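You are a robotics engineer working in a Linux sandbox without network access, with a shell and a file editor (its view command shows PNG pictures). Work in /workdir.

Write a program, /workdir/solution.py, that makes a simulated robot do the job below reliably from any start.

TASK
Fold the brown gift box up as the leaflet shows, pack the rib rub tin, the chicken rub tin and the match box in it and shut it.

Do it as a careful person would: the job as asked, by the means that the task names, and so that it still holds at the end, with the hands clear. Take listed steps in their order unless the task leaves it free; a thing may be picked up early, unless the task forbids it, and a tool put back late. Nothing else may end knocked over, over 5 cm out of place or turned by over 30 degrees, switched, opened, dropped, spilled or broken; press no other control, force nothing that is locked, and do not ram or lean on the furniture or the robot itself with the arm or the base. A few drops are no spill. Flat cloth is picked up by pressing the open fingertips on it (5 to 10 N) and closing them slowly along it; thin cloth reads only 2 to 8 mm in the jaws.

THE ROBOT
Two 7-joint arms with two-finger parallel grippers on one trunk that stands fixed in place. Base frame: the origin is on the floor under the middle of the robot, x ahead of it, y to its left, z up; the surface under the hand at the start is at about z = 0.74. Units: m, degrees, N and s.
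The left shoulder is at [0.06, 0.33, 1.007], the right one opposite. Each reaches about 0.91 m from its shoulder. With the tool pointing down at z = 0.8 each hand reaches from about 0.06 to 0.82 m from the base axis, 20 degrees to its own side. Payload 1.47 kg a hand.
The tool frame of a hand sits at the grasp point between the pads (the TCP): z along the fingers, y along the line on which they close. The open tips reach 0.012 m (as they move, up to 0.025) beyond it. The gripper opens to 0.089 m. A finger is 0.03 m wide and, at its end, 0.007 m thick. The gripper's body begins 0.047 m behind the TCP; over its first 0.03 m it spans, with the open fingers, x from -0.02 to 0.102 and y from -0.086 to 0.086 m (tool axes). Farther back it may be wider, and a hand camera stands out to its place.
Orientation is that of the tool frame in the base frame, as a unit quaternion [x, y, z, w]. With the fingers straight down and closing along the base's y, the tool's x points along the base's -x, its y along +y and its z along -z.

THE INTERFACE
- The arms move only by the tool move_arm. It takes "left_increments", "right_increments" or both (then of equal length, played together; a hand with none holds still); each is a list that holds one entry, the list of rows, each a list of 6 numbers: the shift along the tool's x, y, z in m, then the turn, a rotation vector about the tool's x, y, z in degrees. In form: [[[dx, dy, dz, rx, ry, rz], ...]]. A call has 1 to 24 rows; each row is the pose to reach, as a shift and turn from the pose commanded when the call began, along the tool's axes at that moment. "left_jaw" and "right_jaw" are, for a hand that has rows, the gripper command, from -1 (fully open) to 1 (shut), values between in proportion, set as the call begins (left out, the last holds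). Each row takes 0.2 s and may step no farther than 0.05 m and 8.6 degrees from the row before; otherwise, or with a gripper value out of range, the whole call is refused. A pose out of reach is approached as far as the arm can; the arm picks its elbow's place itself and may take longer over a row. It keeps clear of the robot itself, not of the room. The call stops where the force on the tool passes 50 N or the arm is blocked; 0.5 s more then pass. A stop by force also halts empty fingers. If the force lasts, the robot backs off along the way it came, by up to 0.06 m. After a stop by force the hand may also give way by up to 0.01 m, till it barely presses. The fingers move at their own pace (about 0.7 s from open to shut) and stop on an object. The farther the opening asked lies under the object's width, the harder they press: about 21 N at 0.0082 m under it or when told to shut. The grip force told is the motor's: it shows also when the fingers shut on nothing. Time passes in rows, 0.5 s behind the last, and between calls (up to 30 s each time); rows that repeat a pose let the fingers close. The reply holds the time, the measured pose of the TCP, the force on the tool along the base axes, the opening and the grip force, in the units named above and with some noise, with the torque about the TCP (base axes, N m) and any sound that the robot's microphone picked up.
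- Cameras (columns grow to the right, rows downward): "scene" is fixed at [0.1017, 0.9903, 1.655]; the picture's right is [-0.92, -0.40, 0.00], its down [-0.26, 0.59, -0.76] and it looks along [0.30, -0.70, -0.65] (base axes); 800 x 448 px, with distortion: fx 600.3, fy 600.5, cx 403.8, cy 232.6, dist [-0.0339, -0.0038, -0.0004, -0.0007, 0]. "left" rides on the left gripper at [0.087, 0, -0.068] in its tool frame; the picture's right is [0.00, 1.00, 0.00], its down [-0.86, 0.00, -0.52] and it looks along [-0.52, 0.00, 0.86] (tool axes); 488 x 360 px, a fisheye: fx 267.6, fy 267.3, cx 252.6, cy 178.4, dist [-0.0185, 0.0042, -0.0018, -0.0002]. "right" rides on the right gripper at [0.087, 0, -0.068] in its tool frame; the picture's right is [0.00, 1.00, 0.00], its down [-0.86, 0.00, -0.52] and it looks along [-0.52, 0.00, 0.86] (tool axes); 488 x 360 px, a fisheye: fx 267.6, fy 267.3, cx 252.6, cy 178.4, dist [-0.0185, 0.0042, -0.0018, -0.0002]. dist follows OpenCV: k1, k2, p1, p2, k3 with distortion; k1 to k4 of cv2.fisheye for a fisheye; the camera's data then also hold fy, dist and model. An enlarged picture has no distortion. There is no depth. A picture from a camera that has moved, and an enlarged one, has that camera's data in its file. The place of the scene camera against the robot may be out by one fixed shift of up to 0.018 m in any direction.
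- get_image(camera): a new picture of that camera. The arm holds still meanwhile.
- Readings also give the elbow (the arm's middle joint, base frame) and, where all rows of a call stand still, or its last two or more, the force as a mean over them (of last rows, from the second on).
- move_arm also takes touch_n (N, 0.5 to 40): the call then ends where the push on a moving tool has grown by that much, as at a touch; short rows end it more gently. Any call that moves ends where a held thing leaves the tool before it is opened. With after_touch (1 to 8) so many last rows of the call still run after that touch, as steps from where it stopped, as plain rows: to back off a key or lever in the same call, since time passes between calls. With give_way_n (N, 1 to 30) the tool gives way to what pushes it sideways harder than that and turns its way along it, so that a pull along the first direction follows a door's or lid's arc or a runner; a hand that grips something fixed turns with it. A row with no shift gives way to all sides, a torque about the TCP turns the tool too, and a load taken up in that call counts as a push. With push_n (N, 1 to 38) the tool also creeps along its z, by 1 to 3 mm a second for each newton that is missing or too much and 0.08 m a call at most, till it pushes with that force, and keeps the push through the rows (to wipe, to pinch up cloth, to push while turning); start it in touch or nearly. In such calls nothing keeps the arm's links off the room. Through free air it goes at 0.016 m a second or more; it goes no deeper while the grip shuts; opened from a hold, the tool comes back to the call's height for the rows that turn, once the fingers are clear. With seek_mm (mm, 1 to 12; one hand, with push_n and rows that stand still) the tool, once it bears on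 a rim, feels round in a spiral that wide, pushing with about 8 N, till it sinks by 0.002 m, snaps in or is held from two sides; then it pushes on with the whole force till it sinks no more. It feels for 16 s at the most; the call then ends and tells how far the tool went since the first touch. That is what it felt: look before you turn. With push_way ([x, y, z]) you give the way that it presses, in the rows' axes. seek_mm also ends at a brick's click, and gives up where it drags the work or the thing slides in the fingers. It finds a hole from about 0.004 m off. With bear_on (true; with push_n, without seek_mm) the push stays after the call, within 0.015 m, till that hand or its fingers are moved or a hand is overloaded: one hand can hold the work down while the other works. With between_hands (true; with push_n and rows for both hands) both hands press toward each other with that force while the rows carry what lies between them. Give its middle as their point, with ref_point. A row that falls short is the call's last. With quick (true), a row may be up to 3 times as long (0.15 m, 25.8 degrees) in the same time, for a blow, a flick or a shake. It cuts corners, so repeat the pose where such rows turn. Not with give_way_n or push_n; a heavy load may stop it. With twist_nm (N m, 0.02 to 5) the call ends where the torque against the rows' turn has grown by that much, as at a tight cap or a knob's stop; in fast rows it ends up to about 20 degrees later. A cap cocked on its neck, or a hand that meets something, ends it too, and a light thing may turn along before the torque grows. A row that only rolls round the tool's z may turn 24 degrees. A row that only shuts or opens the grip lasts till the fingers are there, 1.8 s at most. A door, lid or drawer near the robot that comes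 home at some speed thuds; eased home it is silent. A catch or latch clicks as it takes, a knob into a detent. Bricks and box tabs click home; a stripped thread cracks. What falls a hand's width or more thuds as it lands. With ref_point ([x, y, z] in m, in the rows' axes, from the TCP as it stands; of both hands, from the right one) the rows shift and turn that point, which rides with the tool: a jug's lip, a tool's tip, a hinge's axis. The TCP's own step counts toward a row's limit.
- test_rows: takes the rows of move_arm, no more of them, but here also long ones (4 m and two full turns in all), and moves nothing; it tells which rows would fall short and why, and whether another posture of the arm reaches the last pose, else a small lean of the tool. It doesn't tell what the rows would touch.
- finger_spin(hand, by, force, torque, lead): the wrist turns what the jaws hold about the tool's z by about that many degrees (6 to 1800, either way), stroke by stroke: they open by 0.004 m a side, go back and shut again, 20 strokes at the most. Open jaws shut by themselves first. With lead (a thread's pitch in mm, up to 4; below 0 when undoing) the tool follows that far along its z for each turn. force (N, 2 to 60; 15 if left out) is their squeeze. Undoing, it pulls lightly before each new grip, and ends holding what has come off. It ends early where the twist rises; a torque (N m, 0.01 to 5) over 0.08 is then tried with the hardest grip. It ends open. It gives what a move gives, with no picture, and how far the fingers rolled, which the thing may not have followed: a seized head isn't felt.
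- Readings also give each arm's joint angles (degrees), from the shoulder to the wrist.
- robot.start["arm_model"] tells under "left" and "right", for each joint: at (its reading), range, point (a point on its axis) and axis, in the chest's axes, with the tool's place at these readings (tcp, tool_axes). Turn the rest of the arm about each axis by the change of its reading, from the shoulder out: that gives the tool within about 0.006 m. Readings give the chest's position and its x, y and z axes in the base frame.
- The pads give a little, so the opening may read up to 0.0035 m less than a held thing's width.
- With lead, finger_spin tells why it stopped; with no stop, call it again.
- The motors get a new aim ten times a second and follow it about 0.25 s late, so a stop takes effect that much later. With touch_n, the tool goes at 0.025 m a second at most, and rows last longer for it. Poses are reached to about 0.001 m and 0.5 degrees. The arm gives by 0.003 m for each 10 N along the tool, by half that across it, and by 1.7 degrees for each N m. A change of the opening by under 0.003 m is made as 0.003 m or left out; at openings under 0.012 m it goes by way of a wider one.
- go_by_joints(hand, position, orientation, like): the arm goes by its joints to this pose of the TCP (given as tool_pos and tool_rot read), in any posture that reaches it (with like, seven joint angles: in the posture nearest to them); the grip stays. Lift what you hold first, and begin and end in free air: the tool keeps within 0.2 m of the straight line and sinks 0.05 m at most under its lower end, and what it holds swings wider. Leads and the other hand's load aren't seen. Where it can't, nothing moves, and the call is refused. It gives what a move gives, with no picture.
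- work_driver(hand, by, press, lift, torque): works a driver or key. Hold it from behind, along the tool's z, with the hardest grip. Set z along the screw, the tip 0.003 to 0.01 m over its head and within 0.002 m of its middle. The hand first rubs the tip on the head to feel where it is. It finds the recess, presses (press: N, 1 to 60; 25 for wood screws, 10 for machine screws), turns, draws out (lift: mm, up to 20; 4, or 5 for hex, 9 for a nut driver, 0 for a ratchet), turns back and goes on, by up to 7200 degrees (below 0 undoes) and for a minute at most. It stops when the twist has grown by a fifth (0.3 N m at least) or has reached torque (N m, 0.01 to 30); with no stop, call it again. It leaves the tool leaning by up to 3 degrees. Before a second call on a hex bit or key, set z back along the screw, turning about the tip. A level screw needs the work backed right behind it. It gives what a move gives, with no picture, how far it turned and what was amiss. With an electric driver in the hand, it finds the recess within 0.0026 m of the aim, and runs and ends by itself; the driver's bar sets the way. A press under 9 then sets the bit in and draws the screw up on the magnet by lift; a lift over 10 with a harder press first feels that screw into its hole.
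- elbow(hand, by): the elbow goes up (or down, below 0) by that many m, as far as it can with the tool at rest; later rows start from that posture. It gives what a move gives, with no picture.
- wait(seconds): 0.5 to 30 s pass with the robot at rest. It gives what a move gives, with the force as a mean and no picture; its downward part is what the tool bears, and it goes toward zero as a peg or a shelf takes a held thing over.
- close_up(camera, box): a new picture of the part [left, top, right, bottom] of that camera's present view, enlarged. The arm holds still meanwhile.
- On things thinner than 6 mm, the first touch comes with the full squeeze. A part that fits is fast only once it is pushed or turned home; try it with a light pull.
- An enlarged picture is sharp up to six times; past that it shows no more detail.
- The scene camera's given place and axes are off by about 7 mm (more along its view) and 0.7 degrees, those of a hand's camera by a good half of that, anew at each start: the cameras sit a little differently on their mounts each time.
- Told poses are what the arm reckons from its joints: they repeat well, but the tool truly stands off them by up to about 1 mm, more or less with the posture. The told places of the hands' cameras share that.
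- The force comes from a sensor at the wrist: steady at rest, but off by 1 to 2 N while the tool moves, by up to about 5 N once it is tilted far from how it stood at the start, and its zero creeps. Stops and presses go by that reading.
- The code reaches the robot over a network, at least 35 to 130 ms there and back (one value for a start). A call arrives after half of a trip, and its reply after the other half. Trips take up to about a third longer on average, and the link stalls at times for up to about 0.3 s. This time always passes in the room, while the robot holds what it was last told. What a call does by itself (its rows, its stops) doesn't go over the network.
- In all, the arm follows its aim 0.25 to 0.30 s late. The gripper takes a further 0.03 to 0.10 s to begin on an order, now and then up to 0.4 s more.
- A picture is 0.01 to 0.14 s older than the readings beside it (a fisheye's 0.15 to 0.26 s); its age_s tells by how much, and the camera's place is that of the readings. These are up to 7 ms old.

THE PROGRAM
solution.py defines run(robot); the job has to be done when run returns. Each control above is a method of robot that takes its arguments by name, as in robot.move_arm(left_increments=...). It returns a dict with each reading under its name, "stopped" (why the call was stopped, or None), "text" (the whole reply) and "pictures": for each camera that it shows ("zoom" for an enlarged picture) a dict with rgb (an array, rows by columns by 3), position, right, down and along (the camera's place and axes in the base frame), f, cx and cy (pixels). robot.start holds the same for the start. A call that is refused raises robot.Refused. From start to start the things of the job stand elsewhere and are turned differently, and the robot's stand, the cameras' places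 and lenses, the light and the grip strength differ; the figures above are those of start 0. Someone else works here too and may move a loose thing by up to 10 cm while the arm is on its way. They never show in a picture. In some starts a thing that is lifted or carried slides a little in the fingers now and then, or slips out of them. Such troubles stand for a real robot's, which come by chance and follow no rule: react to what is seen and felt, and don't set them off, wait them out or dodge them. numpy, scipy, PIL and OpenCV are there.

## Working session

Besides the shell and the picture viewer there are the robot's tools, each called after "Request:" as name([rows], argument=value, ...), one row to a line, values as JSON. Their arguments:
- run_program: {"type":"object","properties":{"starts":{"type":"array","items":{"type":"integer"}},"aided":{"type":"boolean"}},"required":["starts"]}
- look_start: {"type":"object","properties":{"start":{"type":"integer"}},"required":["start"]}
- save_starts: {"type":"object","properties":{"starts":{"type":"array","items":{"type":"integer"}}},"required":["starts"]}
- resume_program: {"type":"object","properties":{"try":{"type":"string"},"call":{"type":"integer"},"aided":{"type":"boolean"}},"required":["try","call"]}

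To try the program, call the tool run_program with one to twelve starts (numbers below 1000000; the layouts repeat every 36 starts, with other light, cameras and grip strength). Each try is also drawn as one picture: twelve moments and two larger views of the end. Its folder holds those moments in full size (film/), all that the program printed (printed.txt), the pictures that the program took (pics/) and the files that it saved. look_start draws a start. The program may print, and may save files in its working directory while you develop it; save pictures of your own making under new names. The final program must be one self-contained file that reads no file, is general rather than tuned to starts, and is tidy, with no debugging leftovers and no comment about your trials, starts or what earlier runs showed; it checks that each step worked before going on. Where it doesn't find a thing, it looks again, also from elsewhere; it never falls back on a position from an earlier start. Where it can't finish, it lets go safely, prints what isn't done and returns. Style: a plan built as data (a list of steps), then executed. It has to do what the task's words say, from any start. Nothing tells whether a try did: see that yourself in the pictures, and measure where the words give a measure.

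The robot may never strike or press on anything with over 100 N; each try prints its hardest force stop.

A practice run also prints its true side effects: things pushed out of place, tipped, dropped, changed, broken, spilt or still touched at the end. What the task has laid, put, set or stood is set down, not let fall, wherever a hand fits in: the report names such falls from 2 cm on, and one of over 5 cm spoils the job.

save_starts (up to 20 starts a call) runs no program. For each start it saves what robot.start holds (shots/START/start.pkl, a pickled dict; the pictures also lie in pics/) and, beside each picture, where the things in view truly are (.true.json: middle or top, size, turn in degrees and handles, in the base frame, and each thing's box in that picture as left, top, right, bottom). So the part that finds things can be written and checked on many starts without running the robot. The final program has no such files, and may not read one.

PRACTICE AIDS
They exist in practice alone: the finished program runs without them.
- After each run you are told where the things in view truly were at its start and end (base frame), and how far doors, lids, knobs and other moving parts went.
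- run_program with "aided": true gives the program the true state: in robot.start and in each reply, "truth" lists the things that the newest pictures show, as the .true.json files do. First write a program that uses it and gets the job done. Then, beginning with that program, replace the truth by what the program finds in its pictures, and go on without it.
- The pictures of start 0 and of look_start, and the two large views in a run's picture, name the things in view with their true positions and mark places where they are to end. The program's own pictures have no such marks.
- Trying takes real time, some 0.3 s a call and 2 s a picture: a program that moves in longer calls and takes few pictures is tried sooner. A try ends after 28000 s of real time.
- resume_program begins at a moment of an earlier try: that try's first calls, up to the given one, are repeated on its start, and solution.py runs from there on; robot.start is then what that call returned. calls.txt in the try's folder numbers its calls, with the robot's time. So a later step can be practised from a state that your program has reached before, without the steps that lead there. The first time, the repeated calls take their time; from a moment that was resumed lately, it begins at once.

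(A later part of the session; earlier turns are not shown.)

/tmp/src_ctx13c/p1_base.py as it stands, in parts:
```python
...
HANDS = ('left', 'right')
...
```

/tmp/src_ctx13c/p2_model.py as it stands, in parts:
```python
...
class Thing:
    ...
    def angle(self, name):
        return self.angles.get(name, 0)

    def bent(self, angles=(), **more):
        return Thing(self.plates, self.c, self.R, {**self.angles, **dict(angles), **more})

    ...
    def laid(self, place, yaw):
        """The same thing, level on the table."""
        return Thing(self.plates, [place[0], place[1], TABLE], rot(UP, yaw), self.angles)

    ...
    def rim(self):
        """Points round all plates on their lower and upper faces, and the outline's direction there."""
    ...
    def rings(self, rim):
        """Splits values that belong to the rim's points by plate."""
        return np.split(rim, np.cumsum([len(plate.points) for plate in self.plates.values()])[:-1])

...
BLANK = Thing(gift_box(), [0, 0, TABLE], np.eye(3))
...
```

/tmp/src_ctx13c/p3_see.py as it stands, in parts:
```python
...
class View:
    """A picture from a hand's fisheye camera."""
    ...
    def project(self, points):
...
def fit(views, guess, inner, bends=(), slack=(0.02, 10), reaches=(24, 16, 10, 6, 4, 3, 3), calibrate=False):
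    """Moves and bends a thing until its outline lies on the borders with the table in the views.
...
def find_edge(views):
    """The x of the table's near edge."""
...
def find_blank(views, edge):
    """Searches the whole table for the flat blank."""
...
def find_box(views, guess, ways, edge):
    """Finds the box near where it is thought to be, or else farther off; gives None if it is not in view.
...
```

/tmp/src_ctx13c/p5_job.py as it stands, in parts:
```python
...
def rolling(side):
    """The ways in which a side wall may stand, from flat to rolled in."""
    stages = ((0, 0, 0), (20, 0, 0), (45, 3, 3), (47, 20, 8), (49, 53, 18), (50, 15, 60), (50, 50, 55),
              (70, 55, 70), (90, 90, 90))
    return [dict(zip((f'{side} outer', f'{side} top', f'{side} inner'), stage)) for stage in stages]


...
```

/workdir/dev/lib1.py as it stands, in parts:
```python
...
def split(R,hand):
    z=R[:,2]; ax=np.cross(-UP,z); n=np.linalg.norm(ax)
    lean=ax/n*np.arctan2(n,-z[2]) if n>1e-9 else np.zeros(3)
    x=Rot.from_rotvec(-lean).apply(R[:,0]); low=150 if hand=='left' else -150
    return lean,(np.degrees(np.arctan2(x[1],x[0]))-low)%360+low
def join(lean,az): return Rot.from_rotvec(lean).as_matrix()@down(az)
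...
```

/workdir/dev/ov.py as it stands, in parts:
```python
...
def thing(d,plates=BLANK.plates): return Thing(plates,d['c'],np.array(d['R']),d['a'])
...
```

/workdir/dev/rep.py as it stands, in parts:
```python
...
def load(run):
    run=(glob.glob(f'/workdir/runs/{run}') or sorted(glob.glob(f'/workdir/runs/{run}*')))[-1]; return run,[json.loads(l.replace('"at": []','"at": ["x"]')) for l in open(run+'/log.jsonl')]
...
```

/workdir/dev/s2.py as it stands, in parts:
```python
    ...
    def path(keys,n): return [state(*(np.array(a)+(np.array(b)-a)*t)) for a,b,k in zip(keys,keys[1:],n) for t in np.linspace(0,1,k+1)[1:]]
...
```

View /tmp/seq.png

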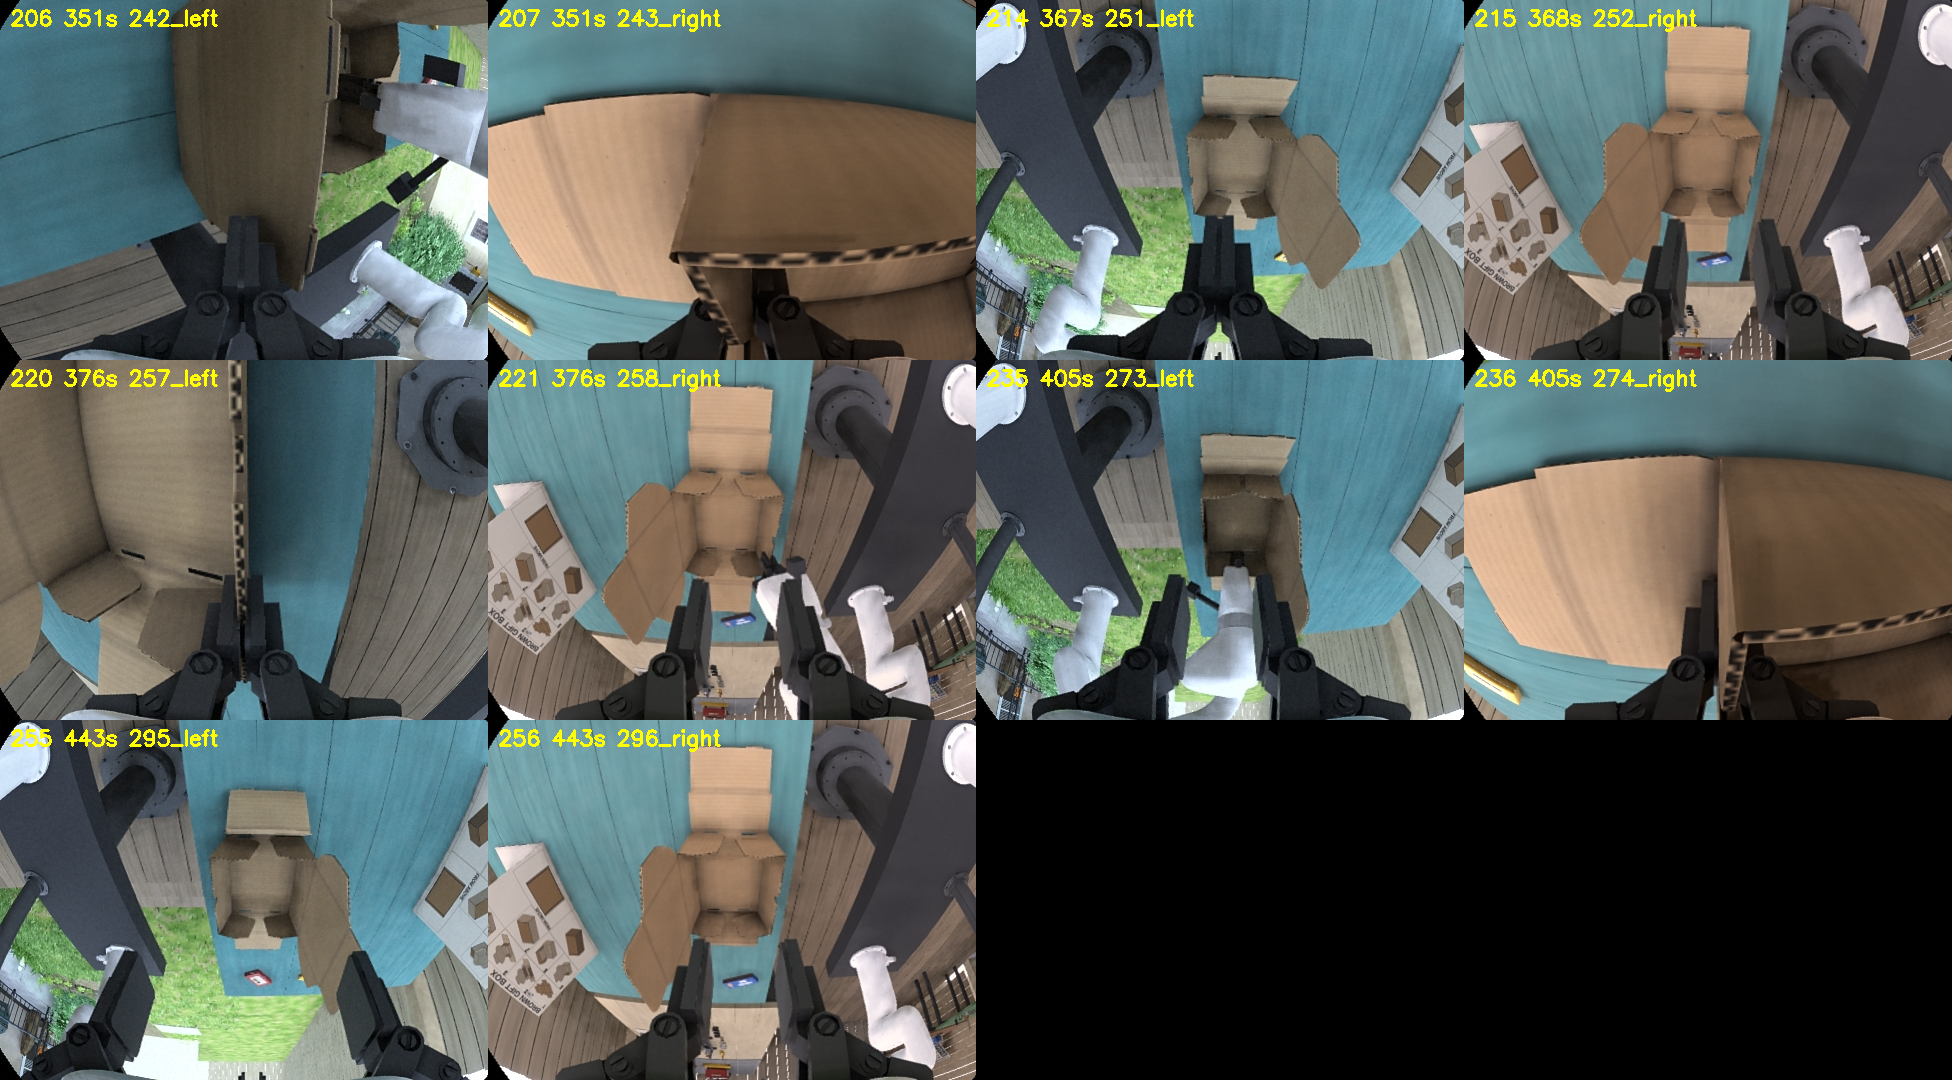

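```bash
cd /workdir && cat dev/build.py; ls dev src; sed -n 375,503p solution.py
```

```text
"""build.py [final] [stop=N] [from=RUN:STEP] [extra=file]"""
import sys,json,glob
A=dict(a.split('=') if '=' in a else (a,1) for a in sys.argv[1:])
src=''.join(open(f).read() for f in sorted(glob.glob('/workdir/src/p*.py')))
if 'final' not in A:
    d=open('/workdir/dev/dbg.py').read()
    if 'stop' in A: d=d.replace('STOP = 99',f"STOP = {A['stop']}")
    if 'from' in A:
        run,step=A['from'].split(':'); run=sorted(glob.glob(f'/workdir/runs/{run}*'))[-1]
        S=[e for e in map(json.loads,open(run+'/log.jsonl')) if e['kind']=='step' and e['step']==int(step)][0]
        d=d.replace('RESUME = None','RESUME = '+repr(S)); print(run,'call',S['n'],S['what'])
    src+=d
    if 'extra' in A: src+=open(A['extra']).read()
compile(src,'solution.py','exec'); open('/workdir/solution.py','w').write(src); print(len(src.split('\n')),'lines')
dev:
arm.py
build.py
clear.py
d1.py
d2.py
dbg.py
dry.py
dry2.py
e1.py
e10.py
e11.py
e12.py
e13.py
e14.py
e2.py
e3.py
e4.py
e5.py
e6.py
e7.py
e8.py
e9.py
ears.py
f.sh
geo.py
inbox.py
j1.py
j2.py
j3.py
lib0.py
lib1.py
lib2.py
model.py
mont.py
off1.py
off2.py
ov.py
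plan.py
rect.py
rep.py
s1.py
s2.py
seq.py
t1.py
t2.py
tops.py

src:
p1_base.py
p2_model.py
p3_see.py
p4_arms.py
p5_job.py
        nearest = at[np.arange(len(at)), np.abs(at).argmin(1)]
        return np.where(np.isfinite(nearest), nearest, np.nan)


def fit(views, guess, inner, bends=(), slack=(0.02, 10), reaches=(24, 16, 10, 6, 4, 3, 3), calibrate=False):
    """Moves and bends a thing until its outline lies on the borders with the table in the views.

    `slack` says how far it may have shifted and turned, `bends` how far each crease may be off.
    With `calibrate` the cameras' places on their mounts are adjusted too.
    """
    bends = dict(bends)
    mounts = list({view.hand: view.mount for view in views}.values()) if calibrate else []
    spread = np.array([slack[0], slack[0], slack[1], 0.5, *bends.values(), *([0.004] * 3 + [0.008] * 3) * len(mounts)])

    def state(x):
        x = x * spread
        for mount, values in zip(mounts, x[4 + len(bends):].reshape(-1, 6)):
            mount[:] = values
        angles = {name: guess.angle(name) + by for name, by in zip(bends, x[4:])}
        return Thing(guess.plates, guess.c + [x[0], x[1], 0], rot(UP, x[2]) @ guess.R, {**guess.angles, **angles})

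    def across(x, outlines):
        rim = state(x).rim()
        return np.concatenate([(view.project(rim[face, index]) * normals).sum(1) + x[3] * spread[3]
                               for view, (face, index, _, normals) in zip(views, outlines)])

    x = np.zeros(len(spread))
    for reach in reaches:
        thing = state(x)
        outlines = [view.outline(thing) for view in views]
        errors = np.concatenate([view.borders(*outline[2:], reach, inner) for view, outline in zip(views, outlines)])
        seen = np.isfinite(errors)
        errors, now = errors[seen] - x[3] * spread[3], across(x, outlines)
        slopes = np.column_stack([(across(x + step, outlines) - now)[seen] for step in np.eye(len(x)) * 0.01]) / 0.01
        change = np.zeros(len(x))
        for _ in range(4):
            weights = (1 + ((errors - slopes @ change) / (reach / 3)) ** 2) ** -2 / max(1, reach / 4) ** 2
            normal = slopes.T @ (slopes * weights[:, None]) + np.eye(len(x))
            change = np.linalg.solve(normal, slopes.T @ (errors * weights) - x)
        x = x + change
    thing = state(x)
    found = int((np.abs(errors - slopes @ change) < 1.5).sum())
    wrong = sum(view.bare(thing).sum() for view in views)
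    return Fit(thing, found, int(wrong))


def table_map(views, colour, height=0.0):
    """For each cell of the table, in what share of the views that see it plainly it has this colour."""
    votes, voters = np.zeros(GRID.shape[:2]), np.zeros(GRID.shape[:2])
    for view in views:
        pixels = view.project(GRID + UP * height)
        plain = sum(mask for name, mask in view.masks.items() if name not in ('grey', 'other'))
        nearness = np.linalg.norm(GRID - view.camera()[0], axis=-1) ** -3
        votes += sample(view.masks[colour], pixels, cv2.INTER_NEAREST) * nearness
        voters += sample(plain, pixels, cv2.INTER_NEAREST) * nearness
    return votes / np.maximum(voters, 1e-6)


def find_edge(views):
    """The x of the table's near edge."""
    table = cv2.medianBlur((table_map(views, 'table') > 0.5).astype(np.uint8), 5)[:, np.abs(GRID[0, :, 1]) < 0.55]
    require(table.any(0).mean() > 0.3, 'the table is not in view')
    edge = np.percentile(table.argmax(0)[table.any(0)], 30) * CELL
    found = []
    for view in views:
        if view.camera()[0][0] > edge + 0.05:
            line = np.array([(edge, y, TABLE) for y in np.arange(-0.4, 0.4, 0.005)])
            pixels = view.project(line)
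            inward = (view.project(line + (0.001, 0, 0)) - pixels) / 0.001
            scale = np.linalg.norm(inward, axis=1)
            found += list(edge + view.borders(pixels, inward / scale[:, None], 8, 'other') / scale)
    require(np.isfinite(found).sum() > 20, "the table's edge is not in view")
    return float(np.nanmedian(found))


def find_blank(views, edge):
    """Searches the whole table for the flat blank."""
    score = (table_map(views, 'card') - table_map(views, 'table')) * (GRID[..., 0] > edge)
    score = cv2.resize(score.astype(np.float32), None, fx=0.5, fy=0.5, interpolation=cv2.INTER_AREA)
    middle = GRID[GRID.shape[0] // 2, GRID.shape[1] // 2]
    best = []
    for yaw in range(0, 360, 5):
        flat = BLANK.laid(middle, yaw)
        pattern = (2.0 * footprint(flat) - footprint(flat, 0.03))[::2, ::2]
        match = cv2.filter2D(score, -1, pattern.astype(np.float32), borderType=cv2.BORDER_CONSTANT)
        row, column = np.unravel_index(match.argmax(), match.shape)
        best.append((match.max(), yaw, GRID[2 * row, 2 * column]))
    _, yaw, place = max(best, key=lambda entry: entry[0])
    return BLANK.laid(place, yaw)


def best_of(fits):
    return max(fits, key=lambda result: result.score, default=None)


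def find_box(views, guess, ways, edge):
    """Finds the box near where it is thought to be, or else farther off; gives None if it is not in view.

    `ways` are other ways in which it may be folded.
    """
    def settle(start):
        bends = [name for name in ('front', 'back', 'lid', 'flap') if start.angle(name if name == 'front' else 'back')]
        return fit(views, start, 'card', dict.fromkeys(bends, 4))

    def settle_any(start):
        expected, *others = (settle(start.bent(way)) for way in ({}, *ways))
        return best_of([expected] + [other for other in others if other.score > expected.score + 6])

    best = settle_any(guess)
    if not best.sound(60):
        if guess.angle('back'):
            starts = [guess.moved((x, y, 0)) for x, y in product(np.arange(-0.1, 0.11, 0.05), repeat=2)]
        else:
            starts = [find_blank(views, edge).bent(guess.angles)]
        rough = best_of(fit(views, start, 'card', slack=(0.03, 15), reaches=(24, 20, 12, 8, 4)) for start in starts)
        best = settle_any(rough.thing)
    return best.thing if best.sound(60) else None


def left_behind(views, before, after, edge):
    """Whether card rather than table shows where the box was before a fold and is not after it."""
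    table = block(470, 1100, 1).laid((edge + 0.245, 0), 0)
    card = bare = 0
    for view in views:
        freed = view.cover(before) & view.cover(table) & ~cv2.dilate(view.cover(after), np.ones((3, 3)))
        card, bare = card + (view.masks['card'] & freed).sum(), bare + (view.masks['table'] & freed).sum()
    return card > bare + 10
```

```bash
cd /workdir && cat dev/dbg.py; cat dev/rep.py; sed -n 120,243p solution.py; sed -n 261,375p solution.py
```

```text
# ---- development harness
import json, sys, time
RESUME = None
STOP = 99
TRUE = {'front': 'front wall', 'back': 'back wall', 'lid': 'lid', 'flap': 'tuck flap'}
for _s in HANDS:
    TRUE.update({f'{_s} front ear': f'{_s} front ear', f'{_s} back ear': f'{_s} back ear', f'{_s} outer': f'{_s} outer wall', f'{_s} top': f'{_s} wall top', f'{_s} inner': f'{_s} inner wall', f'{_s} wing': f'{_s} lid wing'})
def _plain(v):
    if isinstance(v, Thing): return dict(c=v.c.tolist(), R=v.R.tolist(), a={k: float(x) for k, x in v.angles.items()})
    if isinstance(v, (np.ndarray, np.generic)): return v.tolist()
    if callable(v): return v.__name__
    return str(v)
class Tap:
    def __init__(s, robot):
        s._r = robot; s.start = robot.start; s.Refused = robot.Refused; s.n = RESUME['n'] if RESUME else 0; s.f = open('log.jsonl', 'w'); s.t = robot.start['time']
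    def log(s, **d): s.f.write(json.dumps(dict(n=s.n, **d), default=_plain) + '\n'); s.f.flush()
    def __getattr__(s, name):
        def f(**k):
            fr = sys._getframe(); at = []
            while fr:
                if fr.f_code.co_name in vars(Job): at.append(f'{fr.f_code.co_name}:{fr.f_lineno}')
                fr = fr.f_back
            aim = {h: [*s.job.arms.aim[h].p, *Rotation.from_matrix(s.job.arms.aim[h].R).as_quat()] for h in HANDS}
            try: r = getattr(s._r, name)(**k)
            except s.Refused as e: s.log(kind='refused', at=at, call=name, why=str(e)); raise
            s.n += 1; s.t = r.get('time', s.t)
            last = {a: (b[0][-1] if a.endswith('increments') else b) for a, b in k.items()}
            s.log(kind='call', at=at, call=name, args=last, aim=aim, truth=r.get('truth'), heard=[l for l in r['text'].split('\n') if l.startswith(('heard', 'stops so'))], more=[l for l in r['text'].split('\n') if not l.startswith(('heard', 'stops so', 'left_', 'right_', 'time', 'chest', 'stopped'))],
                  r={a: b for a, b in r.items() if a.startswith(('left_', 'right_', 'time', 'stopped'))})
            return r
        return f
_find_box, _fit, _find_item, _find_packed, _fit_item = find_box, fit, find_item, find_packed, fit_item
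def run(robot):
    global find_box, fit, find_item, find_packed, fit_item
    tap = Tap(robot); job = tap.job = Job(tap); arms = job.arms; first = 0; fits = []
    def fit(*a, **k): fits.append(_fit(*a, **k)); return fits[-1]
    def find_box(views, guess, *a, **k):
        fits.clear(); t = time.process_time(); r = _find_box(views, guess, *a, **k)
        tap.log(kind='look', guess=guess, box=r, found=([f for f in fits if f.thing is r] or fits)[-1].found, wrong=([f for f in fits if f.thing is r] or fits)[-1].wrong, fits=len(fits), cpu=time.process_time() - t, mounts=arms.mounts, hands=[v.hand for v in views]); return r
    def find_item(views, name, *a, **k):
        fits.clear(); r = _find_item(views, name, *a, **k); tap.log(kind='item', name=name, item=r, fits=[(f.found, f.wrong) for f in fits]); return r
    def find_packed(views, name, box):
        r = _find_packed(views, name, box); tap.log(kind='packed', name=name, at=r); return r
    def fit_item(views, guess):
        r = _fit_item(views, guess)
        if guess.c[2] > TABLE + 0.01: tap.log(kind='inhand', guess=guess, item=r.thing, found=r.found, wrong=r.wrong)
        return r
    if RESUME:
        S = RESUME; first = S['step']; mk = lambda plates, d: Thing(plates, d['c'], np.array(d['R']), d['a'])
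        job.edge = S['edge']; job.box = mk(BLANK.plates, S['box']); job.items = {n: mk(block(*ITEMS[n][1:]).plates, d) for n, d in S['items'].items()}
        S['held'] = ['hold_front', 'right'] if S['held'] == ['hold_front'] else S['held']; job.held = S['held'] and (S['held'][0] and getattr(Job, S['held'][0]), *S['held'][1:]); arms.holding = S['holding']; arms.unsure = set(S['unsure'])
        arms.aim = {h: Pose(np.array(p), np.array(R)) for h, (p, R) in S['aim'].items()}; arms.mounts = {h: np.array(m) for h, m in S['mounts'].items()}
        for k, v in S.get('more', {}).items(): setattr(job, k, v)
    for i, step in list(enumerate(PLAN))[first:STOP]:
        tap.log(kind='step', step=i, what=step.what, t=tap.t, edge=job.edge, box=job.box, items=job.items, held=job.held, holding=arms.holding, unsure=list(arms.unsure), aim=arms.aim, mounts=arms.mounts,
                more={k: v for k, v in vars(job).items() if k in ('packed',)})
        if not carry_out(job, step): print('GAVE UP at', i); return
    tap.log(kind='step', step=min(STOP, len(PLAN)), what='end', t=tap.t, edge=job.edge, box=job.box, items=job.items, held=job.held, holding=arms.holding, unsure=list(arms.unsure), aim=arms.aim, mounts=arms.mounts)
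    print('end', tap.t)
"""rep.py RUN [first last] [-v]: a try's log in short."""
import sys,json,glob,numpy as np
from scipy.spatial.transform import Rotation as Rot
def load(run):
    run=(glob.glob(f'/workdir/runs/{run}') or sorted(glob.glob(f'/workdir/runs/{run}*')))[-1]; return run,[json.loads(l.replace('"at": []','"at": ["x"]')) for l in open(run+'/log.jsonl')]
short=lambda n:''.join(w[0] for w in n.split())
def tr(e): return {t['name'].replace('brown gift box ',''):t for t in e.get('truth') or []}
def angles(T): return {short(n):round(t['now']) for n,t in T.items() if 'now' in t}
def tyaw(T):
    for a,c in (('left outer wall','right outer wall'),):
        if a in T and c in T: d=np.array(T[c]['pivot'])-T[a]['pivot']; return np.degrees(np.arctan2(d[1],d[0]))
    return T['brown gift box']['yaw']
yaw=lambda b:np.degrees(np.arctan2(b['R'][1][0],b['R'][0][0])); wrap=lambda a,p=360:(a+p/2)%p-p/2
I=lambda v:np.round(v).astype(int).tolist()
if __name__=='__main__':
    run,L=load(sys.argv[1]); nums=[int(a) for a in sys.argv[2:] if a.isdigit()]; a,b=(nums+[0,99][len(nums):]); v='-v' in sys.argv
    lastn=-1; T={}; step=0; shown={}; print(run)
    for e in L:
        if e['kind']=='step':
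            step=e['step']
            if a<=step<=b: print(f"## {step} {e['what']} t={e['t']:.0f} n={e['n']}")
        if e['kind']=='call': now=tr(e); T.update(now)
        if not a<=step<b: continue
        if e['kind']=='refused': print('  REFUSED',e['at'],e['why'][:150])
        if e['kind']=='look' and (e['n']!=lastn or e['fits']>1):
            lastn=e['n']
            t=T.get('brown gift box'); B=e['box']; A=angles(T); ch={k:x for k,x in A.items() if abs(x-shown.get(k,0))>2}; shown.update(ch)
            print(f"  #{e['n']} look {e['found']}/{e['wrong']}"+(f" x{e['fits']}" if e['fits']>1 else ''),*(['at',I(np.array(B['c'][:2])*1000),round(yaw(B))] if B else ['NONE']),*(['err',I((np.array(B['c'][:2])-t['centre'][:2])*1000),f"{wrap(yaw(B)-tyaw(T)):.1f}",
                  ' '.join(f"{k[:2]}{B['a'][k]-T[n]['now']:+.0f}" for k,n in (('front','front wall'),('back','back wall'),('lid','lid'),('flap','tuck flap')) if k in B['a'] and n in T and abs(B['a'][k]-T[n]['now'])>2.5)] if B and t else []),'|',' '.join(f'{k}={x}' for k,x in ch.items()))
        if e['kind']=='packed' and e['at'] is not None:
            t,bb=T[e['name']],T['brown gift box']; y=np.radians(tyaw(T)); d=(np.array(t['centre'])-bb['centre'])*1000
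            print(f"  #{e['n']} {short(e['name'])} packed",I(e['at']),'true',I([np.cos(y)*d[0]+np.sin(y)*d[1],-np.sin(y)*d[0]+np.cos(y)*d[1],d[2],wrap(t['yaw']-tyaw(T)-90,180)]))
        if e['kind']=='inhand':
            c=np.array(e['item']['c']); t=min([T[n] for n in ('match box','rib rub tin','chicken rub tin') if n in T],key=lambda t:np.linalg.norm(t['centre']-c))
            print(f"  #{e['n']} in hand {e['found']}/{e['wrong']} moved",I((c-e['guess']['c'])*1000),'err',I((c+[0,0,0.008]-t['centre'])*1000),'tilt',t['tilt'])
        if e['kind']=='item':
            t=T.get(e['name']); B=e['item']; print(f"  #{e['n']} {short(e['name'])}",max(e['fits'],default=None),*(['at',I(np.array(B['c'][:2])*1000)] if B else ['NONE']),*(['err',I((np.array(B['c'][:2])-t['centre'][:2])*1000),f"{wrap(yaw(B)-t['yaw'],180):.0f}"] if B and t else []))
        if e['kind']=='call' and e['call'] in('move_arm','go_by_joints'):
            r=e['r']; out=[]; odd=r['stopped'] and not e['at'][0].startswith('set_down') or e['heard'] and 'heard' in e['heard'][-1]
            for h in ('left','right'):
                p=np.array(e['aim'][h][:3]); R=Rot.from_quat(e['aim'][h][3:]); k=e['args']
                if h+'_increments' in k: row=np.array(k[h+'_increments']); p,R=p+R.apply(row[:3]),R*Rot.from_rotvec(row[3:],degrees=True)
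                elif k.get('hand')==h: p,R=np.array(k['position']),Rot.from_quat(k['orientation'])
                else: continue
                err=(np.array(r[h+'_tool_pos'])-p)*1000; ang=np.degrees((R.inv()*Rot.from_quat(r[h+'_tool_rot'])).magnitude()); F=np.array(r[h+'_contact_force']); q=np.array(r[h+'_joint angles'])
                bad=('push_n' not in k and (np.linalg.norm(err)>(9 if 'touch_n' in k else 6) or np.linalg.norm(F)>12)) or ang>2.5 or np.abs(q[[0,2,4,6]]).max()>172
                odd=odd or bad; out.append(f"{h[0]} e={I(err)} {ang:.1f} F={I(F)} o={r[h+'_opening']*1000:.1f}"+(f' q={I(q)}' if bad else ''))
            if v or odd:
                A=angles(now); ch={k:x for k,x in A.items() if abs(x-shown.get(k,0))>2}; shown.update(ch); t=now.get('brown gift box')
                print(f"  #{e['n']} {r['time']:.0f}s {e['at'][0]}",' '.join(out),(r['stopped'] or '')[11:70],*[h for h in e['heard'] if 'heard' in h],'|',*([I(np.array(t['centre'])*1000),t['yaw']] if t and v else []),' '.join(f'{k}={x}' for k,x in ch.items()))

class Plate:
    """A flat part: its outline, sampled densely, its thickness and the crease that it hangs on."""

    def __init__(self, outline, thickness, parent=None, crease=(0, 0), axis=(1, 0)):
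        self.outline = np.array(outline, float) / 1000
        self.thickness = thickness / 1000
        self.parent = parent
        self.crease = np.array([*crease, thickness / 2]) / 1000
        self.axis = np.array([*axis, 0.0])
        points, tangents = [], []
        for a, b in zip(self.outline, np.roll(self.outline, -1, axis=0)):
            count = int(np.linalg.norm(b - a) / 0.007) + 1
            points += [[*(a + (b - a) * (i + 0.5) / count), 0] for i in range(count)]
            tangents += [[*unit(b - a), 0]] * count
        self.points, self.tangents = np.array(points), np.array(tangents)


CARD = 2.8


def gift_box():
    """The blank lying flat: x to the right, y toward the lid, z up, the origin under the floor."""
    def both(half):
        return half + [(-x, y) for x, y in reversed(half)]

    plates = {
        'floor': Plate(both([(108.2, -66.5), (108.2, 66.5)]), CARD),
        'front': Plate(both([(4, -129.5), (8, -132.5), (11, -139.5), (104.8, -139.5), (104.8, -66.5)]),
                       CARD, 'floor', (0, -66.5), (-1, 0)),
        'back': Plate(both([(104.8, 66.5), (104.8, 139.7)]), CARD, 'floor', (0, 66.5)),
        'lid': Plate(both([(97, 139.7), (97, 269)]), CARD, 'back', (0, 139.7)),
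        'flap': Plate(both([(92, 269), (92, 315), (89.3, 325.5), (82, 332.8), (72, 335.5)]), CARD, 'lid', (0, 269)),
    }
    ear = [(104.8, 68.5), (166.8, 68.5), (166.8, 121), (142, 134.3), (104.8, 137.2)]
    sides = {
        'front ear': ('front', [(x, -y) for x, y in ear]),
        'back ear': ('back', ear),
        'outer': ('floor', [(108.2, -67.3), (181.3, -67.3), (181.3, 67.3), (108.2, 67.3)]),
        'top': ('{} outer', [(181.3, -63.7), (188.1, -63.7), (188.1, 63.7), (181.3, 63.7)]),
        'inner': ('{} top', [(188.1, -63.3), (259.2, -60.8), (259.2, -48), (260.7, -46), (260.7, -24), (259.2, -22),
                             (259.2, 22), (260.7, 24), (260.7, 46), (259.2, 48), (259.2, 60.8), (188.1, 63.3)]),
        'wing': ('lid', [(97, 141), (106, 142.5), (119, 148.7), (131, 158), (143, 171), (158, 193),
                         (160.4, 200), (160.4, 238.7), (97, 262.8)]),
    }
    for (side, k), (name, (parent, outline)) in product(SIDE.items(), sides.items()):
        plates[f'{side} {name}'] = Plate([(k * x, y) for x, y in outline], CARD, parent.format(side),
                                         (k * outline[0][0], 0), (0, -k))
    return plates


class Thing:
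    """Plates joined by creases: where the first one lies and how far each crease is bent."""

    def __init__(self, plates, c, R, angles=()):
        self.plates, self.c, self.R, self.angles = plates, np.array(c, float), R, dict(angles)
        self.frames = {}

    @property
    def yaw(self):
        return bearing(self.R)

    def angle(self, name):
        return self.angles.get(name, 0)

    def bent(self, angles=(), **more):
        return Thing(self.plates, self.c, self.R, {**self.angles, **dict(angles), **more})

    def moved(self, by):
        return Thing(self.plates, self.c + by, self.R, self.angles)

    def laid(self, place, yaw):
        """The same thing, level on the table."""
        return Thing(self.plates, [place[0], place[1], TABLE], rot(UP, yaw), self.angles)

    def carried(self, start, end):
        """The same thing after a ride with a tool from one pose to another."""
        turn = end.R @ start.R.T
        return Thing(self.plates, end.p + turn @ (self.c - start.p), turn @ self.R, self.angles)

    def swung(self, point, axis, angle):
        turn, pivot = rot(self.V(*axis), angle), self.P(*point)
        return Thing(self.plates, pivot + turn @ (self.c - pivot), turn @ self.R, self.angles)

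    def grounded(self):
        return self.moved(UP * (TABLE - self.rim()[0][:, 2].min()))

    def frame(self, name):
        if name is None:
            return self.R, self.c
        if name not in self.frames:
            plate = self.plates[name]
            R, c = self.frame(plate.parent)
            turn = rot(plate.axis, self.angle(name))
            self.frames[name] = R @ turn, c + R @ (plate.crease - turn @ plate.crease)
        return self.frames[name]

    def P(self, x, y, z=CARD / 2, on=None):
        """A point of a plate, given in millimetres as on the flat blank, in the room."""
        R, c = self.frame(on)
        return c + R @ np.array([x, y, z]) / 1000

    def V(self, x, y, z, on=None):
        """A direction that rides on a plate, in the room."""
        return self.frame(on)[0] @ np.array([x, y, z], float)

    def rim(self):
        """Points round all plates on their lower and upper faces, and the outline's direction there."""
        parts = []
        for name, plate in self.plates.items():
            R, c = self.frame(name)
            lower = plate.points @ R.T + c
            parts.append([lower, lower + R[:, 2] * plate.thickness, plate.tangents @ R.T])
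        return np.concatenate(parts, axis=1)

    def rings(self, rim):
        """Splits values that belong to the rim's points by plate."""
        return np.split(rim, np.cumsum([len(plate.points) for plate in self.plates.values()])[:-1])

    def pinch(self, on, x, y, inward, camera):
        """The pose that holds a plate by its faces, with the fingertips at (x, y)."""
        return tip(self.P(x, y, on=on), pointing(self.V(*inward, 0, on), self.V(*camera, 0, on)), 0.003)


TONES = {'table': (0, 0), 'card': (0.53, -0.25), 'red': (1.0, -0.05), 'yellow': (0.5, -0.68),
         'blue': (0.02, 0.41), 'grey': (0.38, -0.03), 'green': (0.15, -0.6)}
CELL = 0.004
GRID = np.stack(np.meshgrid(np.arange(0, 1.2, CELL), np.arange(-0.8, 0.8, CELL), [TABLE], indexing='ij'), -1)[:, :, 0]


class Fit(namedtuple('Fit', 'thing found wrong')):
    """A thing fitted to pictures: how many points of its outline were found, how many lie on bare table."""

    @property
    def score(self):
        return self.found - 3 * self.wrong

    def sound(self, least):
        return self.found >= least and self.wrong < 0.2 * self.found


def sample(image, pixels, how=cv2.INTER_LINEAR):
    return cv2.remap(image, pixels.astype(np.float32), None, how)


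def cell_of(points):
    """Points of the room as (column, row) of the table map."""
    return np.round((points - GRID[0, 0])[..., 1::-1] / CELL).astype(np.int32)


def footprint(thing, margin=0.0):
    """The cells of the table map that a thing covers, grown by a margin."""
    cells = np.zeros(GRID.shape[:2], np.uint8)
    for ring in thing.rings(cell_of(thing.rim()[0])):
        cv2.fillPoly(cells, [ring], 1)
    return clearance(cells) <= margin


def clearance(cells):
    """For each cell of the table map, how far the nearest of the given cells is."""
    return cv2.distanceTransform((cells == 0).astype(np.uint8), cv2.DIST_L2, 5) * CELL


class View:
    """A picture from a hand's fisheye camera."""

    def __init__(self, hand, picture, mount):
        self.hand, self.picture, self.mount = hand, picture, mount
        self.rgb = cv2.GaussianBlur(picture['rgb'].astype(np.float32), (0, 0), 0.6)
        logs = np.log(self.rgb + 4)
        tone = logs[..., ::2] - logs[..., 1:2]
        teal = (np.abs(tone - (-0.38, 0.03)) < 0.18).all(-1) & (self.rgb[..., 1] > 50)
        tone -= np.median(tone[teal], axis=0) if teal.sum() > 2000 else (-0.38, 0.03)
        offs = {name: np.linalg.norm(tone - centre, axis=-1) for name, centre in TONES.items()}
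        nearest = np.minimum.reduce(list(offs.values()))
        lit = self.rgb.max(-1) > 30
        self.masks = {name: ((off == nearest) & (off < 0.3) & lit).astype(np.uint8) for name, off in offs.items()}
        self.masks['other'] = 1 - self.masks['table']

    def camera(self):
        """The camera's place and axes, corrected for how it sits on its mount."""
        axes = np.column_stack([self.picture[axis] for axis in ('right', 'down', 'along')])
        return self.picture['position'] + axes @ self.mount[:3], axes @ cv2.Rodrigues(self.mount[3:])[0]

    def project(self, points):
        eye, axes = self.camera()
        ray = (points - eye) @ axes
        radius = np.hypot(ray[..., 0], ray[..., 1]) + 1e-12
        angle = np.minimum(np.arctan2(radius, ray[..., 2]), 1.6)
        angle = angle * np.polyval([*self.picture['dist'][::-1], 1], angle ** 2)
        focus = np.array([self.picture['f'], self.picture['fy']])
        return ray[..., :2] * (angle / radius)[..., None] * focus + (self.picture['cx'], self.picture['cy'])

    def shows(self, pixels):
        return ((pixels > 4) & (pixels < np.array(self.rgb.shape[1::-1]) - 5)).all(-1)

    def cover(self, thing):
        """The pixels that a thing would cover."""
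        cover = np.zeros(self.rgb.shape[:2], np.uint8)
        for face in self.project(thing.rim()[:2]):
            for ring in thing.rings(np.round(face * 16).astype(np.int32)):
                cv2.fillPoly(cover, [ring], 1, shift=4)
        return cover

    def outline(self, thing):
        """Where a thing's outline would lie: which points of its rim, on which face, facing which way."""
        lower, upper, tangents = thing.rim()
        faces, cover = np.array([self.project(lower), self.project(upper)]), self.cover(thing)
        along = self.project(lower + tangents * 1e-3) - faces[0]
        normals = along[:, ::-1] * (1, -1) / (np.linalg.norm(along, axis=1, keepdims=True) + 1e-9)
        index, normals = np.tile(np.arange(len(lower)), 2), np.vstack([normals, -normals])
        face = (((faces[1] - faces[0])[index] * normals).sum(1) > 0).astype(int)
        pixels = faces[face, index]
        probes = pixels[:, None] + normals[:, None] * np.array([-3, 2.5, 4])[:, None]
        keep = (sample(cover, probes, cv2.INTER_NEAREST) == (1, 0, 0)).all(1) & self.shows(pixels)
        return face[keep], index[keep], pixels[keep], normals[keep]

    def bare(self, thing):
        """For the points of a thing's outline, whether the table shows inside."""
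        _, _, pixels, normals = self.outline(thing)
        column, row = np.round(pixels - 3 * normals).astype(int).T
        return self.masks['table'][row, column] > 0

    def borders(self, pixels, normals, reach, inner):
        """How far along each normal the nearest change from `inner` to table lies (nan for none)."""
        if not len(pixels):
            return np.zeros(0)
        run = np.arange(-reach - 3, reach + 3.1, 0.5)
        line = pixels[:, None] + normals[:, None] * run[:, None]
        rgb = sample(self.rgb, line)
        inside, middle, outside = rgb[:, :-12], rgb[:, 6:-6], rgb[:, 12:]
        level = ((middle - (inside + outside) / 2) * (inside - outside)).sum(-1)
        fits = (sample(self.masks[inner], line[:, :-12], cv2.INTER_NEAREST)
                & sample(self.masks['table'], line[:, 12:], cv2.INTER_NEAREST)
                & self.shows(line[:, 6:-6]) & (np.linalg.norm(inside - outside, axis=-1) > 20))
        crossing = (fits[:, :-1] & fits[:, 1:]).astype(bool) & (level[:, :-1] >= 0) & (level[:, 1:] < 0)
        at = run[6:-7] + 0.5 * level[:, :-1] / np.maximum(level[:, :-1] - level[:, 1:], 1e-6)
        at = np.where(crossing, at, np.inf)
        nearest = at[np.arange(len(at)), np.abs(at).argmin(1)]
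```

```bash
cd /workdir && cat runs/075_start231/pics/251_left.json; echo; cat > dev/offl.py <<'EOF'
"""offline access to a try's pictures with the present sources"""
import glob,json,os,cv2,numpy as np
exec(''.join(open(f).read() for f in sorted(glob.glob('/workdir/src/p*.py'))))
def picture(p):
    d=json.load(open(p[:-4]+'.json')); d={k:(np.array(v) if isinstance(v,list) else v) for k,v in d.items()}
    d['rgb']=cv2.imread(p)[...,::-1].copy(); return d
class Try:
    def __init__(s,d):
        s.d=d='/workdir/runs/'+d
        calls=[l.split() for l in open(d+'/calls.txt') if l.strip() and l.split()[0].isdigit()]
        gi=[int(c[0]) for c in calls if c[3]=='get_image']
        pics=[p for p in sorted(glob.glob(d+'/pics/*_left.png')+glob.glob(d+'/pics/*_right.png')) if not os.path.basename(p).startswith('000')]
        s.pics=dict(zip(gi,pics)); s.mounts={h:np.zeros(6) for h in HANDS}
        v=[s.view(n) for n in gi[:8]]
        fit(v,find_blank(v,find_edge(v)),'card',calibrate=True); s.edge=find_edge(v)
    def view(s,n):
        p=s.pics[n]; h='left' if 'left' in os.path.basename(p) else 'right'
        return View(h,picture(p),s.mounts[h])
def draw(view,thing,z=2):
    im=cv2.resize(view.picture['rgb'][...,::-1].copy(),None,fx=z,fy=z,interpolation=cv2.INTER_CUBIC)
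    for ring in thing.rings(view.project(thing.rim()[1])):
        cv2.polylines(im,[np.round((ring+.5)*z*16).astype(np.int32)],True,(0,255,255),1,cv2.LINE_AA,4)
    return im
EOF
cat > /tmp/a.py <<'EOF'
exec(open('/workdir/dev/offl.py').read())
T=Try('075_start231'); print(T.edge)
ears={f'{h} {w} ear':89 for h in HANDS for w in('front','back')}
guess=BLANK.laid((max(.495,T.edge+.1),0),-90).bent(ears,front=73,back=76).bent({'left outer':86,'left top':6,'left inner':6})
v=[T.view(214),T.view(215)]
for w in [{}]+rolling('left'):
    f=fit(v,guess.bent(w),'card',dict.fromkeys(['front','back','lid','flap'],4)); print(list(w.values()),f.found,f.wrong,f.score,np.round(f.thing.c,3),round(f.thing.yaw,1),{k:round(f.thing.angle(k)) for k in('front','back','lid','flap')})
b=find_box(v,guess,rolling('left'),T.edge); print(b.angles)
cv2.imwrite('/tmp/o.png',np.hstack([draw(x,b,3)[150:900,400:1200] for x in v]))
EOF
python3 /tmp/a.py
```

```text
{"position": [0.4748, 0.3588, 1.1502], "right": [1.0, -0.0018, 0.0015], "down": [-0.0024, -0.693, 0.7209], "along": [-0.0002, -0.7209, -0.693], "f": 267.6, "cx": 252.6, "cy": 178.4, "fy": 267.3, "dist": [-0.0185, 0.0042, -0.0018, -0.0002], "model": "fisheye", "age_s": 0.178}
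0.3717105213960691
[] 404 20 344 [ 0.499 -0.005  0.74 ] -92.1 {'front': 71, 'back': 73, 'lid': -2, 'flap': 1}
[0, 0, 0] 412 59 235 [ 0.499 -0.005  0.74 ] -92.0 {'front': 71, 'back': 73, 'lid': -2, 'flap': 1}
[20, 0, 0] 428 53 269 [ 0.498 -0.005  0.74 ] -91.9 {'front': 72, 'back': 72, 'lid': -1, 'flap': 1}
[45, 3, 3] 431 23 362 [ 0.5   -0.005  0.74 ] -92.2 {'front': 70, 'back': 73, 'lid': -2, 'flap': 1}
[47, 20, 8] 418 33 319 [ 0.5   -0.005  0.74 ] -92.3 {'front': 70, 'back': 73, 'lid': -2, 'flap': 2}
[49, 53, 18] 413 22 347 [ 0.5   -0.005  0.74 ] -92.3 {'front': 70, 'back': 73, 'lid': -2, 'flap': 2}
[50, 15, 60] 412 26 334 [ 0.5   -0.005  0.74 ] -92.3 {'front': 70, 'back': 73, 'lid': -2, 'flap': 2}
[50, 50, 55] 418 21 355 [ 0.5   -0.005  0.74 ] -92.3 {'front': 70, 'back': 73, 'lid': -2, 'flap': 2}
[70, 55, 70] 417 14 375 [ 0.499 -0.005  0.74 ] -92.1 {'front': 71, 'back': 73, 'lid': -2, 'flap': 1}
[90, 90, 90] 408 14 366 [ 0.499 -0.005  0.74 ] -92.1 {'front': 71, 'back': 73, 'lid': -2, 'flap': 1}
{'left front ear': 89, 'left back ear': 89, 'right front ear': 89, 'right back ear': 89, 'front': np.float64(71.01560997371998), 'back': np.float64(72.55369958691387), 'left outer': 70, 'left top': 55, 'left inner': 70, 'lid': np.float64(-1.5327493593753536), 'flap': np.float64(1.1431979923629763)}
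```

View /tmp/o.png

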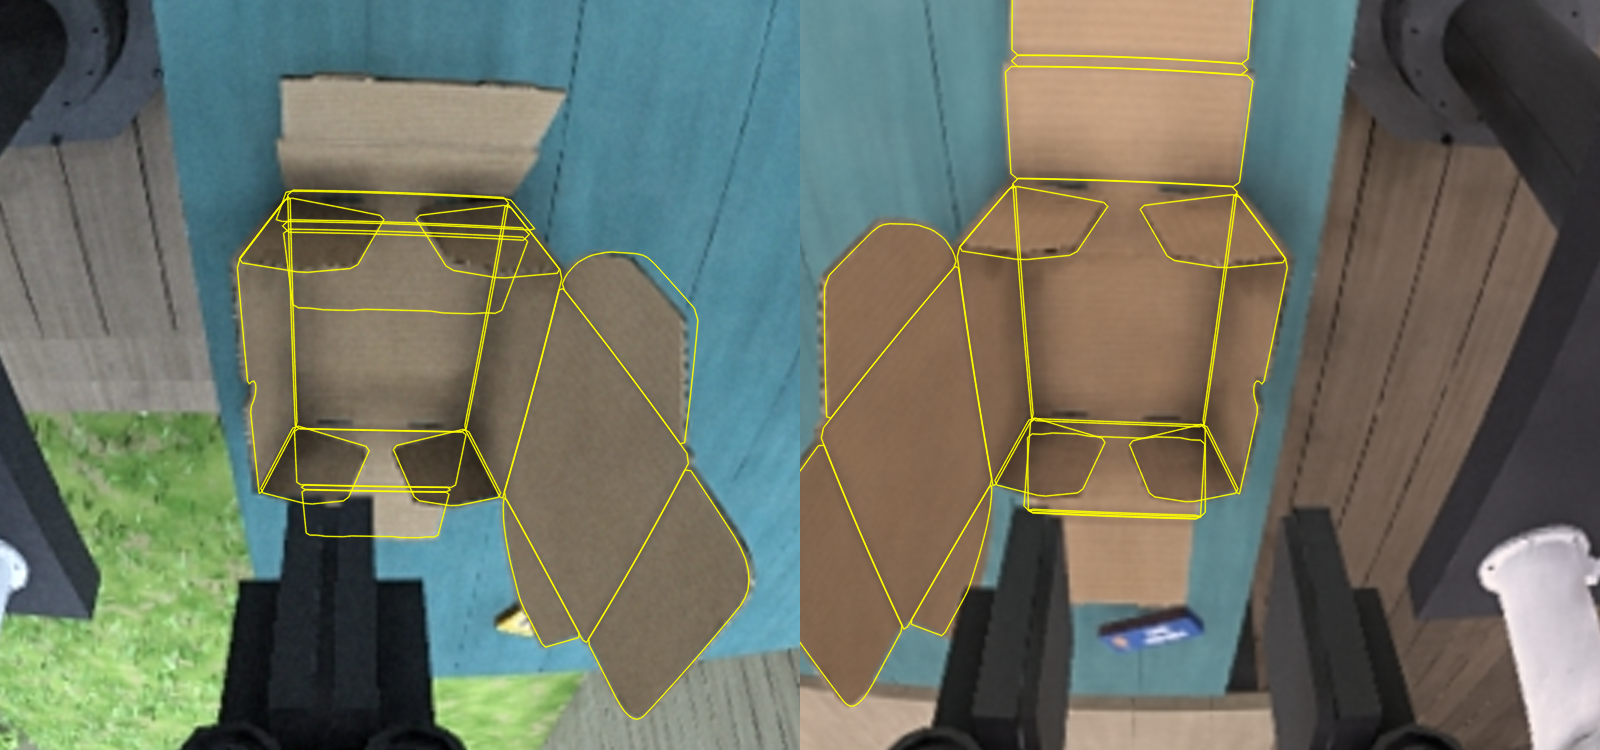

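```bash
cd /workdir && cat > /tmp/b.py <<'EOF'
import glob,json,os,pickle
cases=[]
for d in sorted(glob.glob('/workdir/runs/0[4-7]*')):
    if not os.path.exists(d+'/log.jsonl'): continue
    L=[json.loads(l) for l in open(d+'/log.jsonl')]
    pics=[p for p in sorted(glob.glob(d+'/pics/*_left.png')+glob.glob(d+'/pics/*_right.png')) if not os.path.basename(p).startswith('000')]
    gi=[e['n'] for e in L if e['kind']=='call' and e['call']=='get_image']
    if len(pics)<len(gi): continue
    pics=dict(zip(gi,pics[len(pics)-len(gi):]))
    T={}; edge=None; at=[]
    for e in L:
        if e['kind']=='step': edge=e['edge']
        if e['kind']=='call':
            T.update({t['name'].replace('brown gift box ',''):t for t in e.get('truth') or []}); at=e['at']
        if e['kind']=='look' and e['fits']>=9 and any(a.startswith('recover') for a in at) and len(e['hands'])==2 and e['n'] in pics and e['n']-1 in pics and e['box']:
            tw={s:[round(T.get(f'{s} {n}',{}).get('now',-999)) for n in('outer wall','wall top','inner wall')] for s in('left','right')}
            if abs(e['box']['a'].get('lid',0))>20 or e['box']['a'].get('back',0)<50: continue
            est={s:[round(e['box']['a'].get(f'{s} {n}',0)) for n in('outer','top','inner')] for s in('left','right')}
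            side='right' if min(e['guess']['a'].get('left inner',0),tw['left'][0],tw['left'][2])>80 else 'left'
            cases.append(dict(run=d,n=e['n'],pics=[pics[e['n']-1],pics[e['n']]],guess=e['guess'],mounts=e['mounts'],edge=edge,side=side,true=tw[side],est=est[side]))
            print(os.path.basename(d),e['n'],side,tw[side],est[side])
pickle.dump(cases,open('/tmp/wallcases.pkl','wb'))
EOF
python3 /tmp/b.py; grep -n "rolling" src/*.py; ls /tmp/*.py | head -50; awk '$2>=300 && $2<=400' runs/075_start227/calls.txt | grep get_image | tr '\n' ';'
```

```text
056_start127 469 right [90, 86, 93] [90, 90, 90]
056_start127 477 right [90, 86, 93] [90, 90, 90]
056_start127 485 right [90, 86, 93] [90, 90, 90]
063_start158 188 left [51, 36, 70] [50, 50, 55]
063_start158 227 left [51, 26, 76] [50, 50, 55]
063_start158 300 left [50, 46, 67] [50, 50, 55]
063_start158 357 left [50, 43, 70] [50, 50, 55]
063_start158 413 left [50, 45, 67] [50, 50, 55]
063_start158 469 left [50, 43, 70] [50, 50, 55]
066_start158 142 left [41, 1, 1] [45, 3, 3]
067_start169 180 left [39, 1, 1] [45, 3, 3]
068_start169 186 left [52, 20, 52] [50, 15, 60]
068_start169 246 left [51, 44, 68] [50, 50, 55]
068_start169 303 left [51, 44, 67] [50, 50, 55]
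068_start169 358 left [51, 45, 67] [50, 50, 55]
069_start169 186 left [51, 20, 53] [50, 15, 60]
070_start169 186 left [51, 20, 51] [50, 15, 60]
src/p5_job.py:27:def rolling(side):
src/p5_job.py:526:        self.box = box.bent(rolling(hand)[-1], **{f'{hand} {wall} ear': 90 for wall in ('front', 'back')})
src/p5_job.py:799:    Step('roll the left side wall in', Job.roll_side, ('left',), (Job.hold_ears, 'right'), rolling('left'),
src/p5_job.py:801:    Step('roll the right side wall in', Job.roll_side, ('right',), (Job.hold_side, 'left'), rolling('right')),
/tmp/a.py
/tmp/b.py
/tmp/bs.py
/tmp/bs2.py
/tmp/c.py
/tmp/d1.py
/tmp/d2.py
/tmp/d3.py
/tmp/e2.py
/tmp/ex1.py
/tmp/ex2.py
/tmp/ex3.py
/tmp/ex4.py
/tmp/ex5.py
/tmp/ex6.py
/tmp/ext.py
/tmp/final_v1.py
/tmp/gap.py
/tmp/gj.py
/tmp/he.py
/tmp/hk.py
/tmp/hk2.py
/tmp/lb.py
/tmp/leaf.py
/tmp/low.py
/tmp/m.py
/tmp/mine.py
/tmp/mont.py
/tmp/mv.py
/tmp/pk.py
/tmp/r2.py
/tmp/res.py
/tmp/res2.py
/tmp/rf.py
/tmp/rf2.py
/tmp/rnd.py
/tmp/roll.py
/tmp/rs.py
/tmp/rs2.py
/tmp/rs3.py
/tmp/sl.py
/tmp/st.py
/tmp/tk.py
/tmp/up.py
/tmp/x.py
/tmp/x1.py
/tmp/x2.py
/tmp/x3.py
183 321.1 s get_image;184 321.2 s get_image;190 332.4 s get_image;191 332.6 s get_image;206 358.6 s get_image;207 358.7 s get_image;213 370.6 s get_image;214 370.8 s get_image;229 394.6 s get_image;230 394.7 s get_image;
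```

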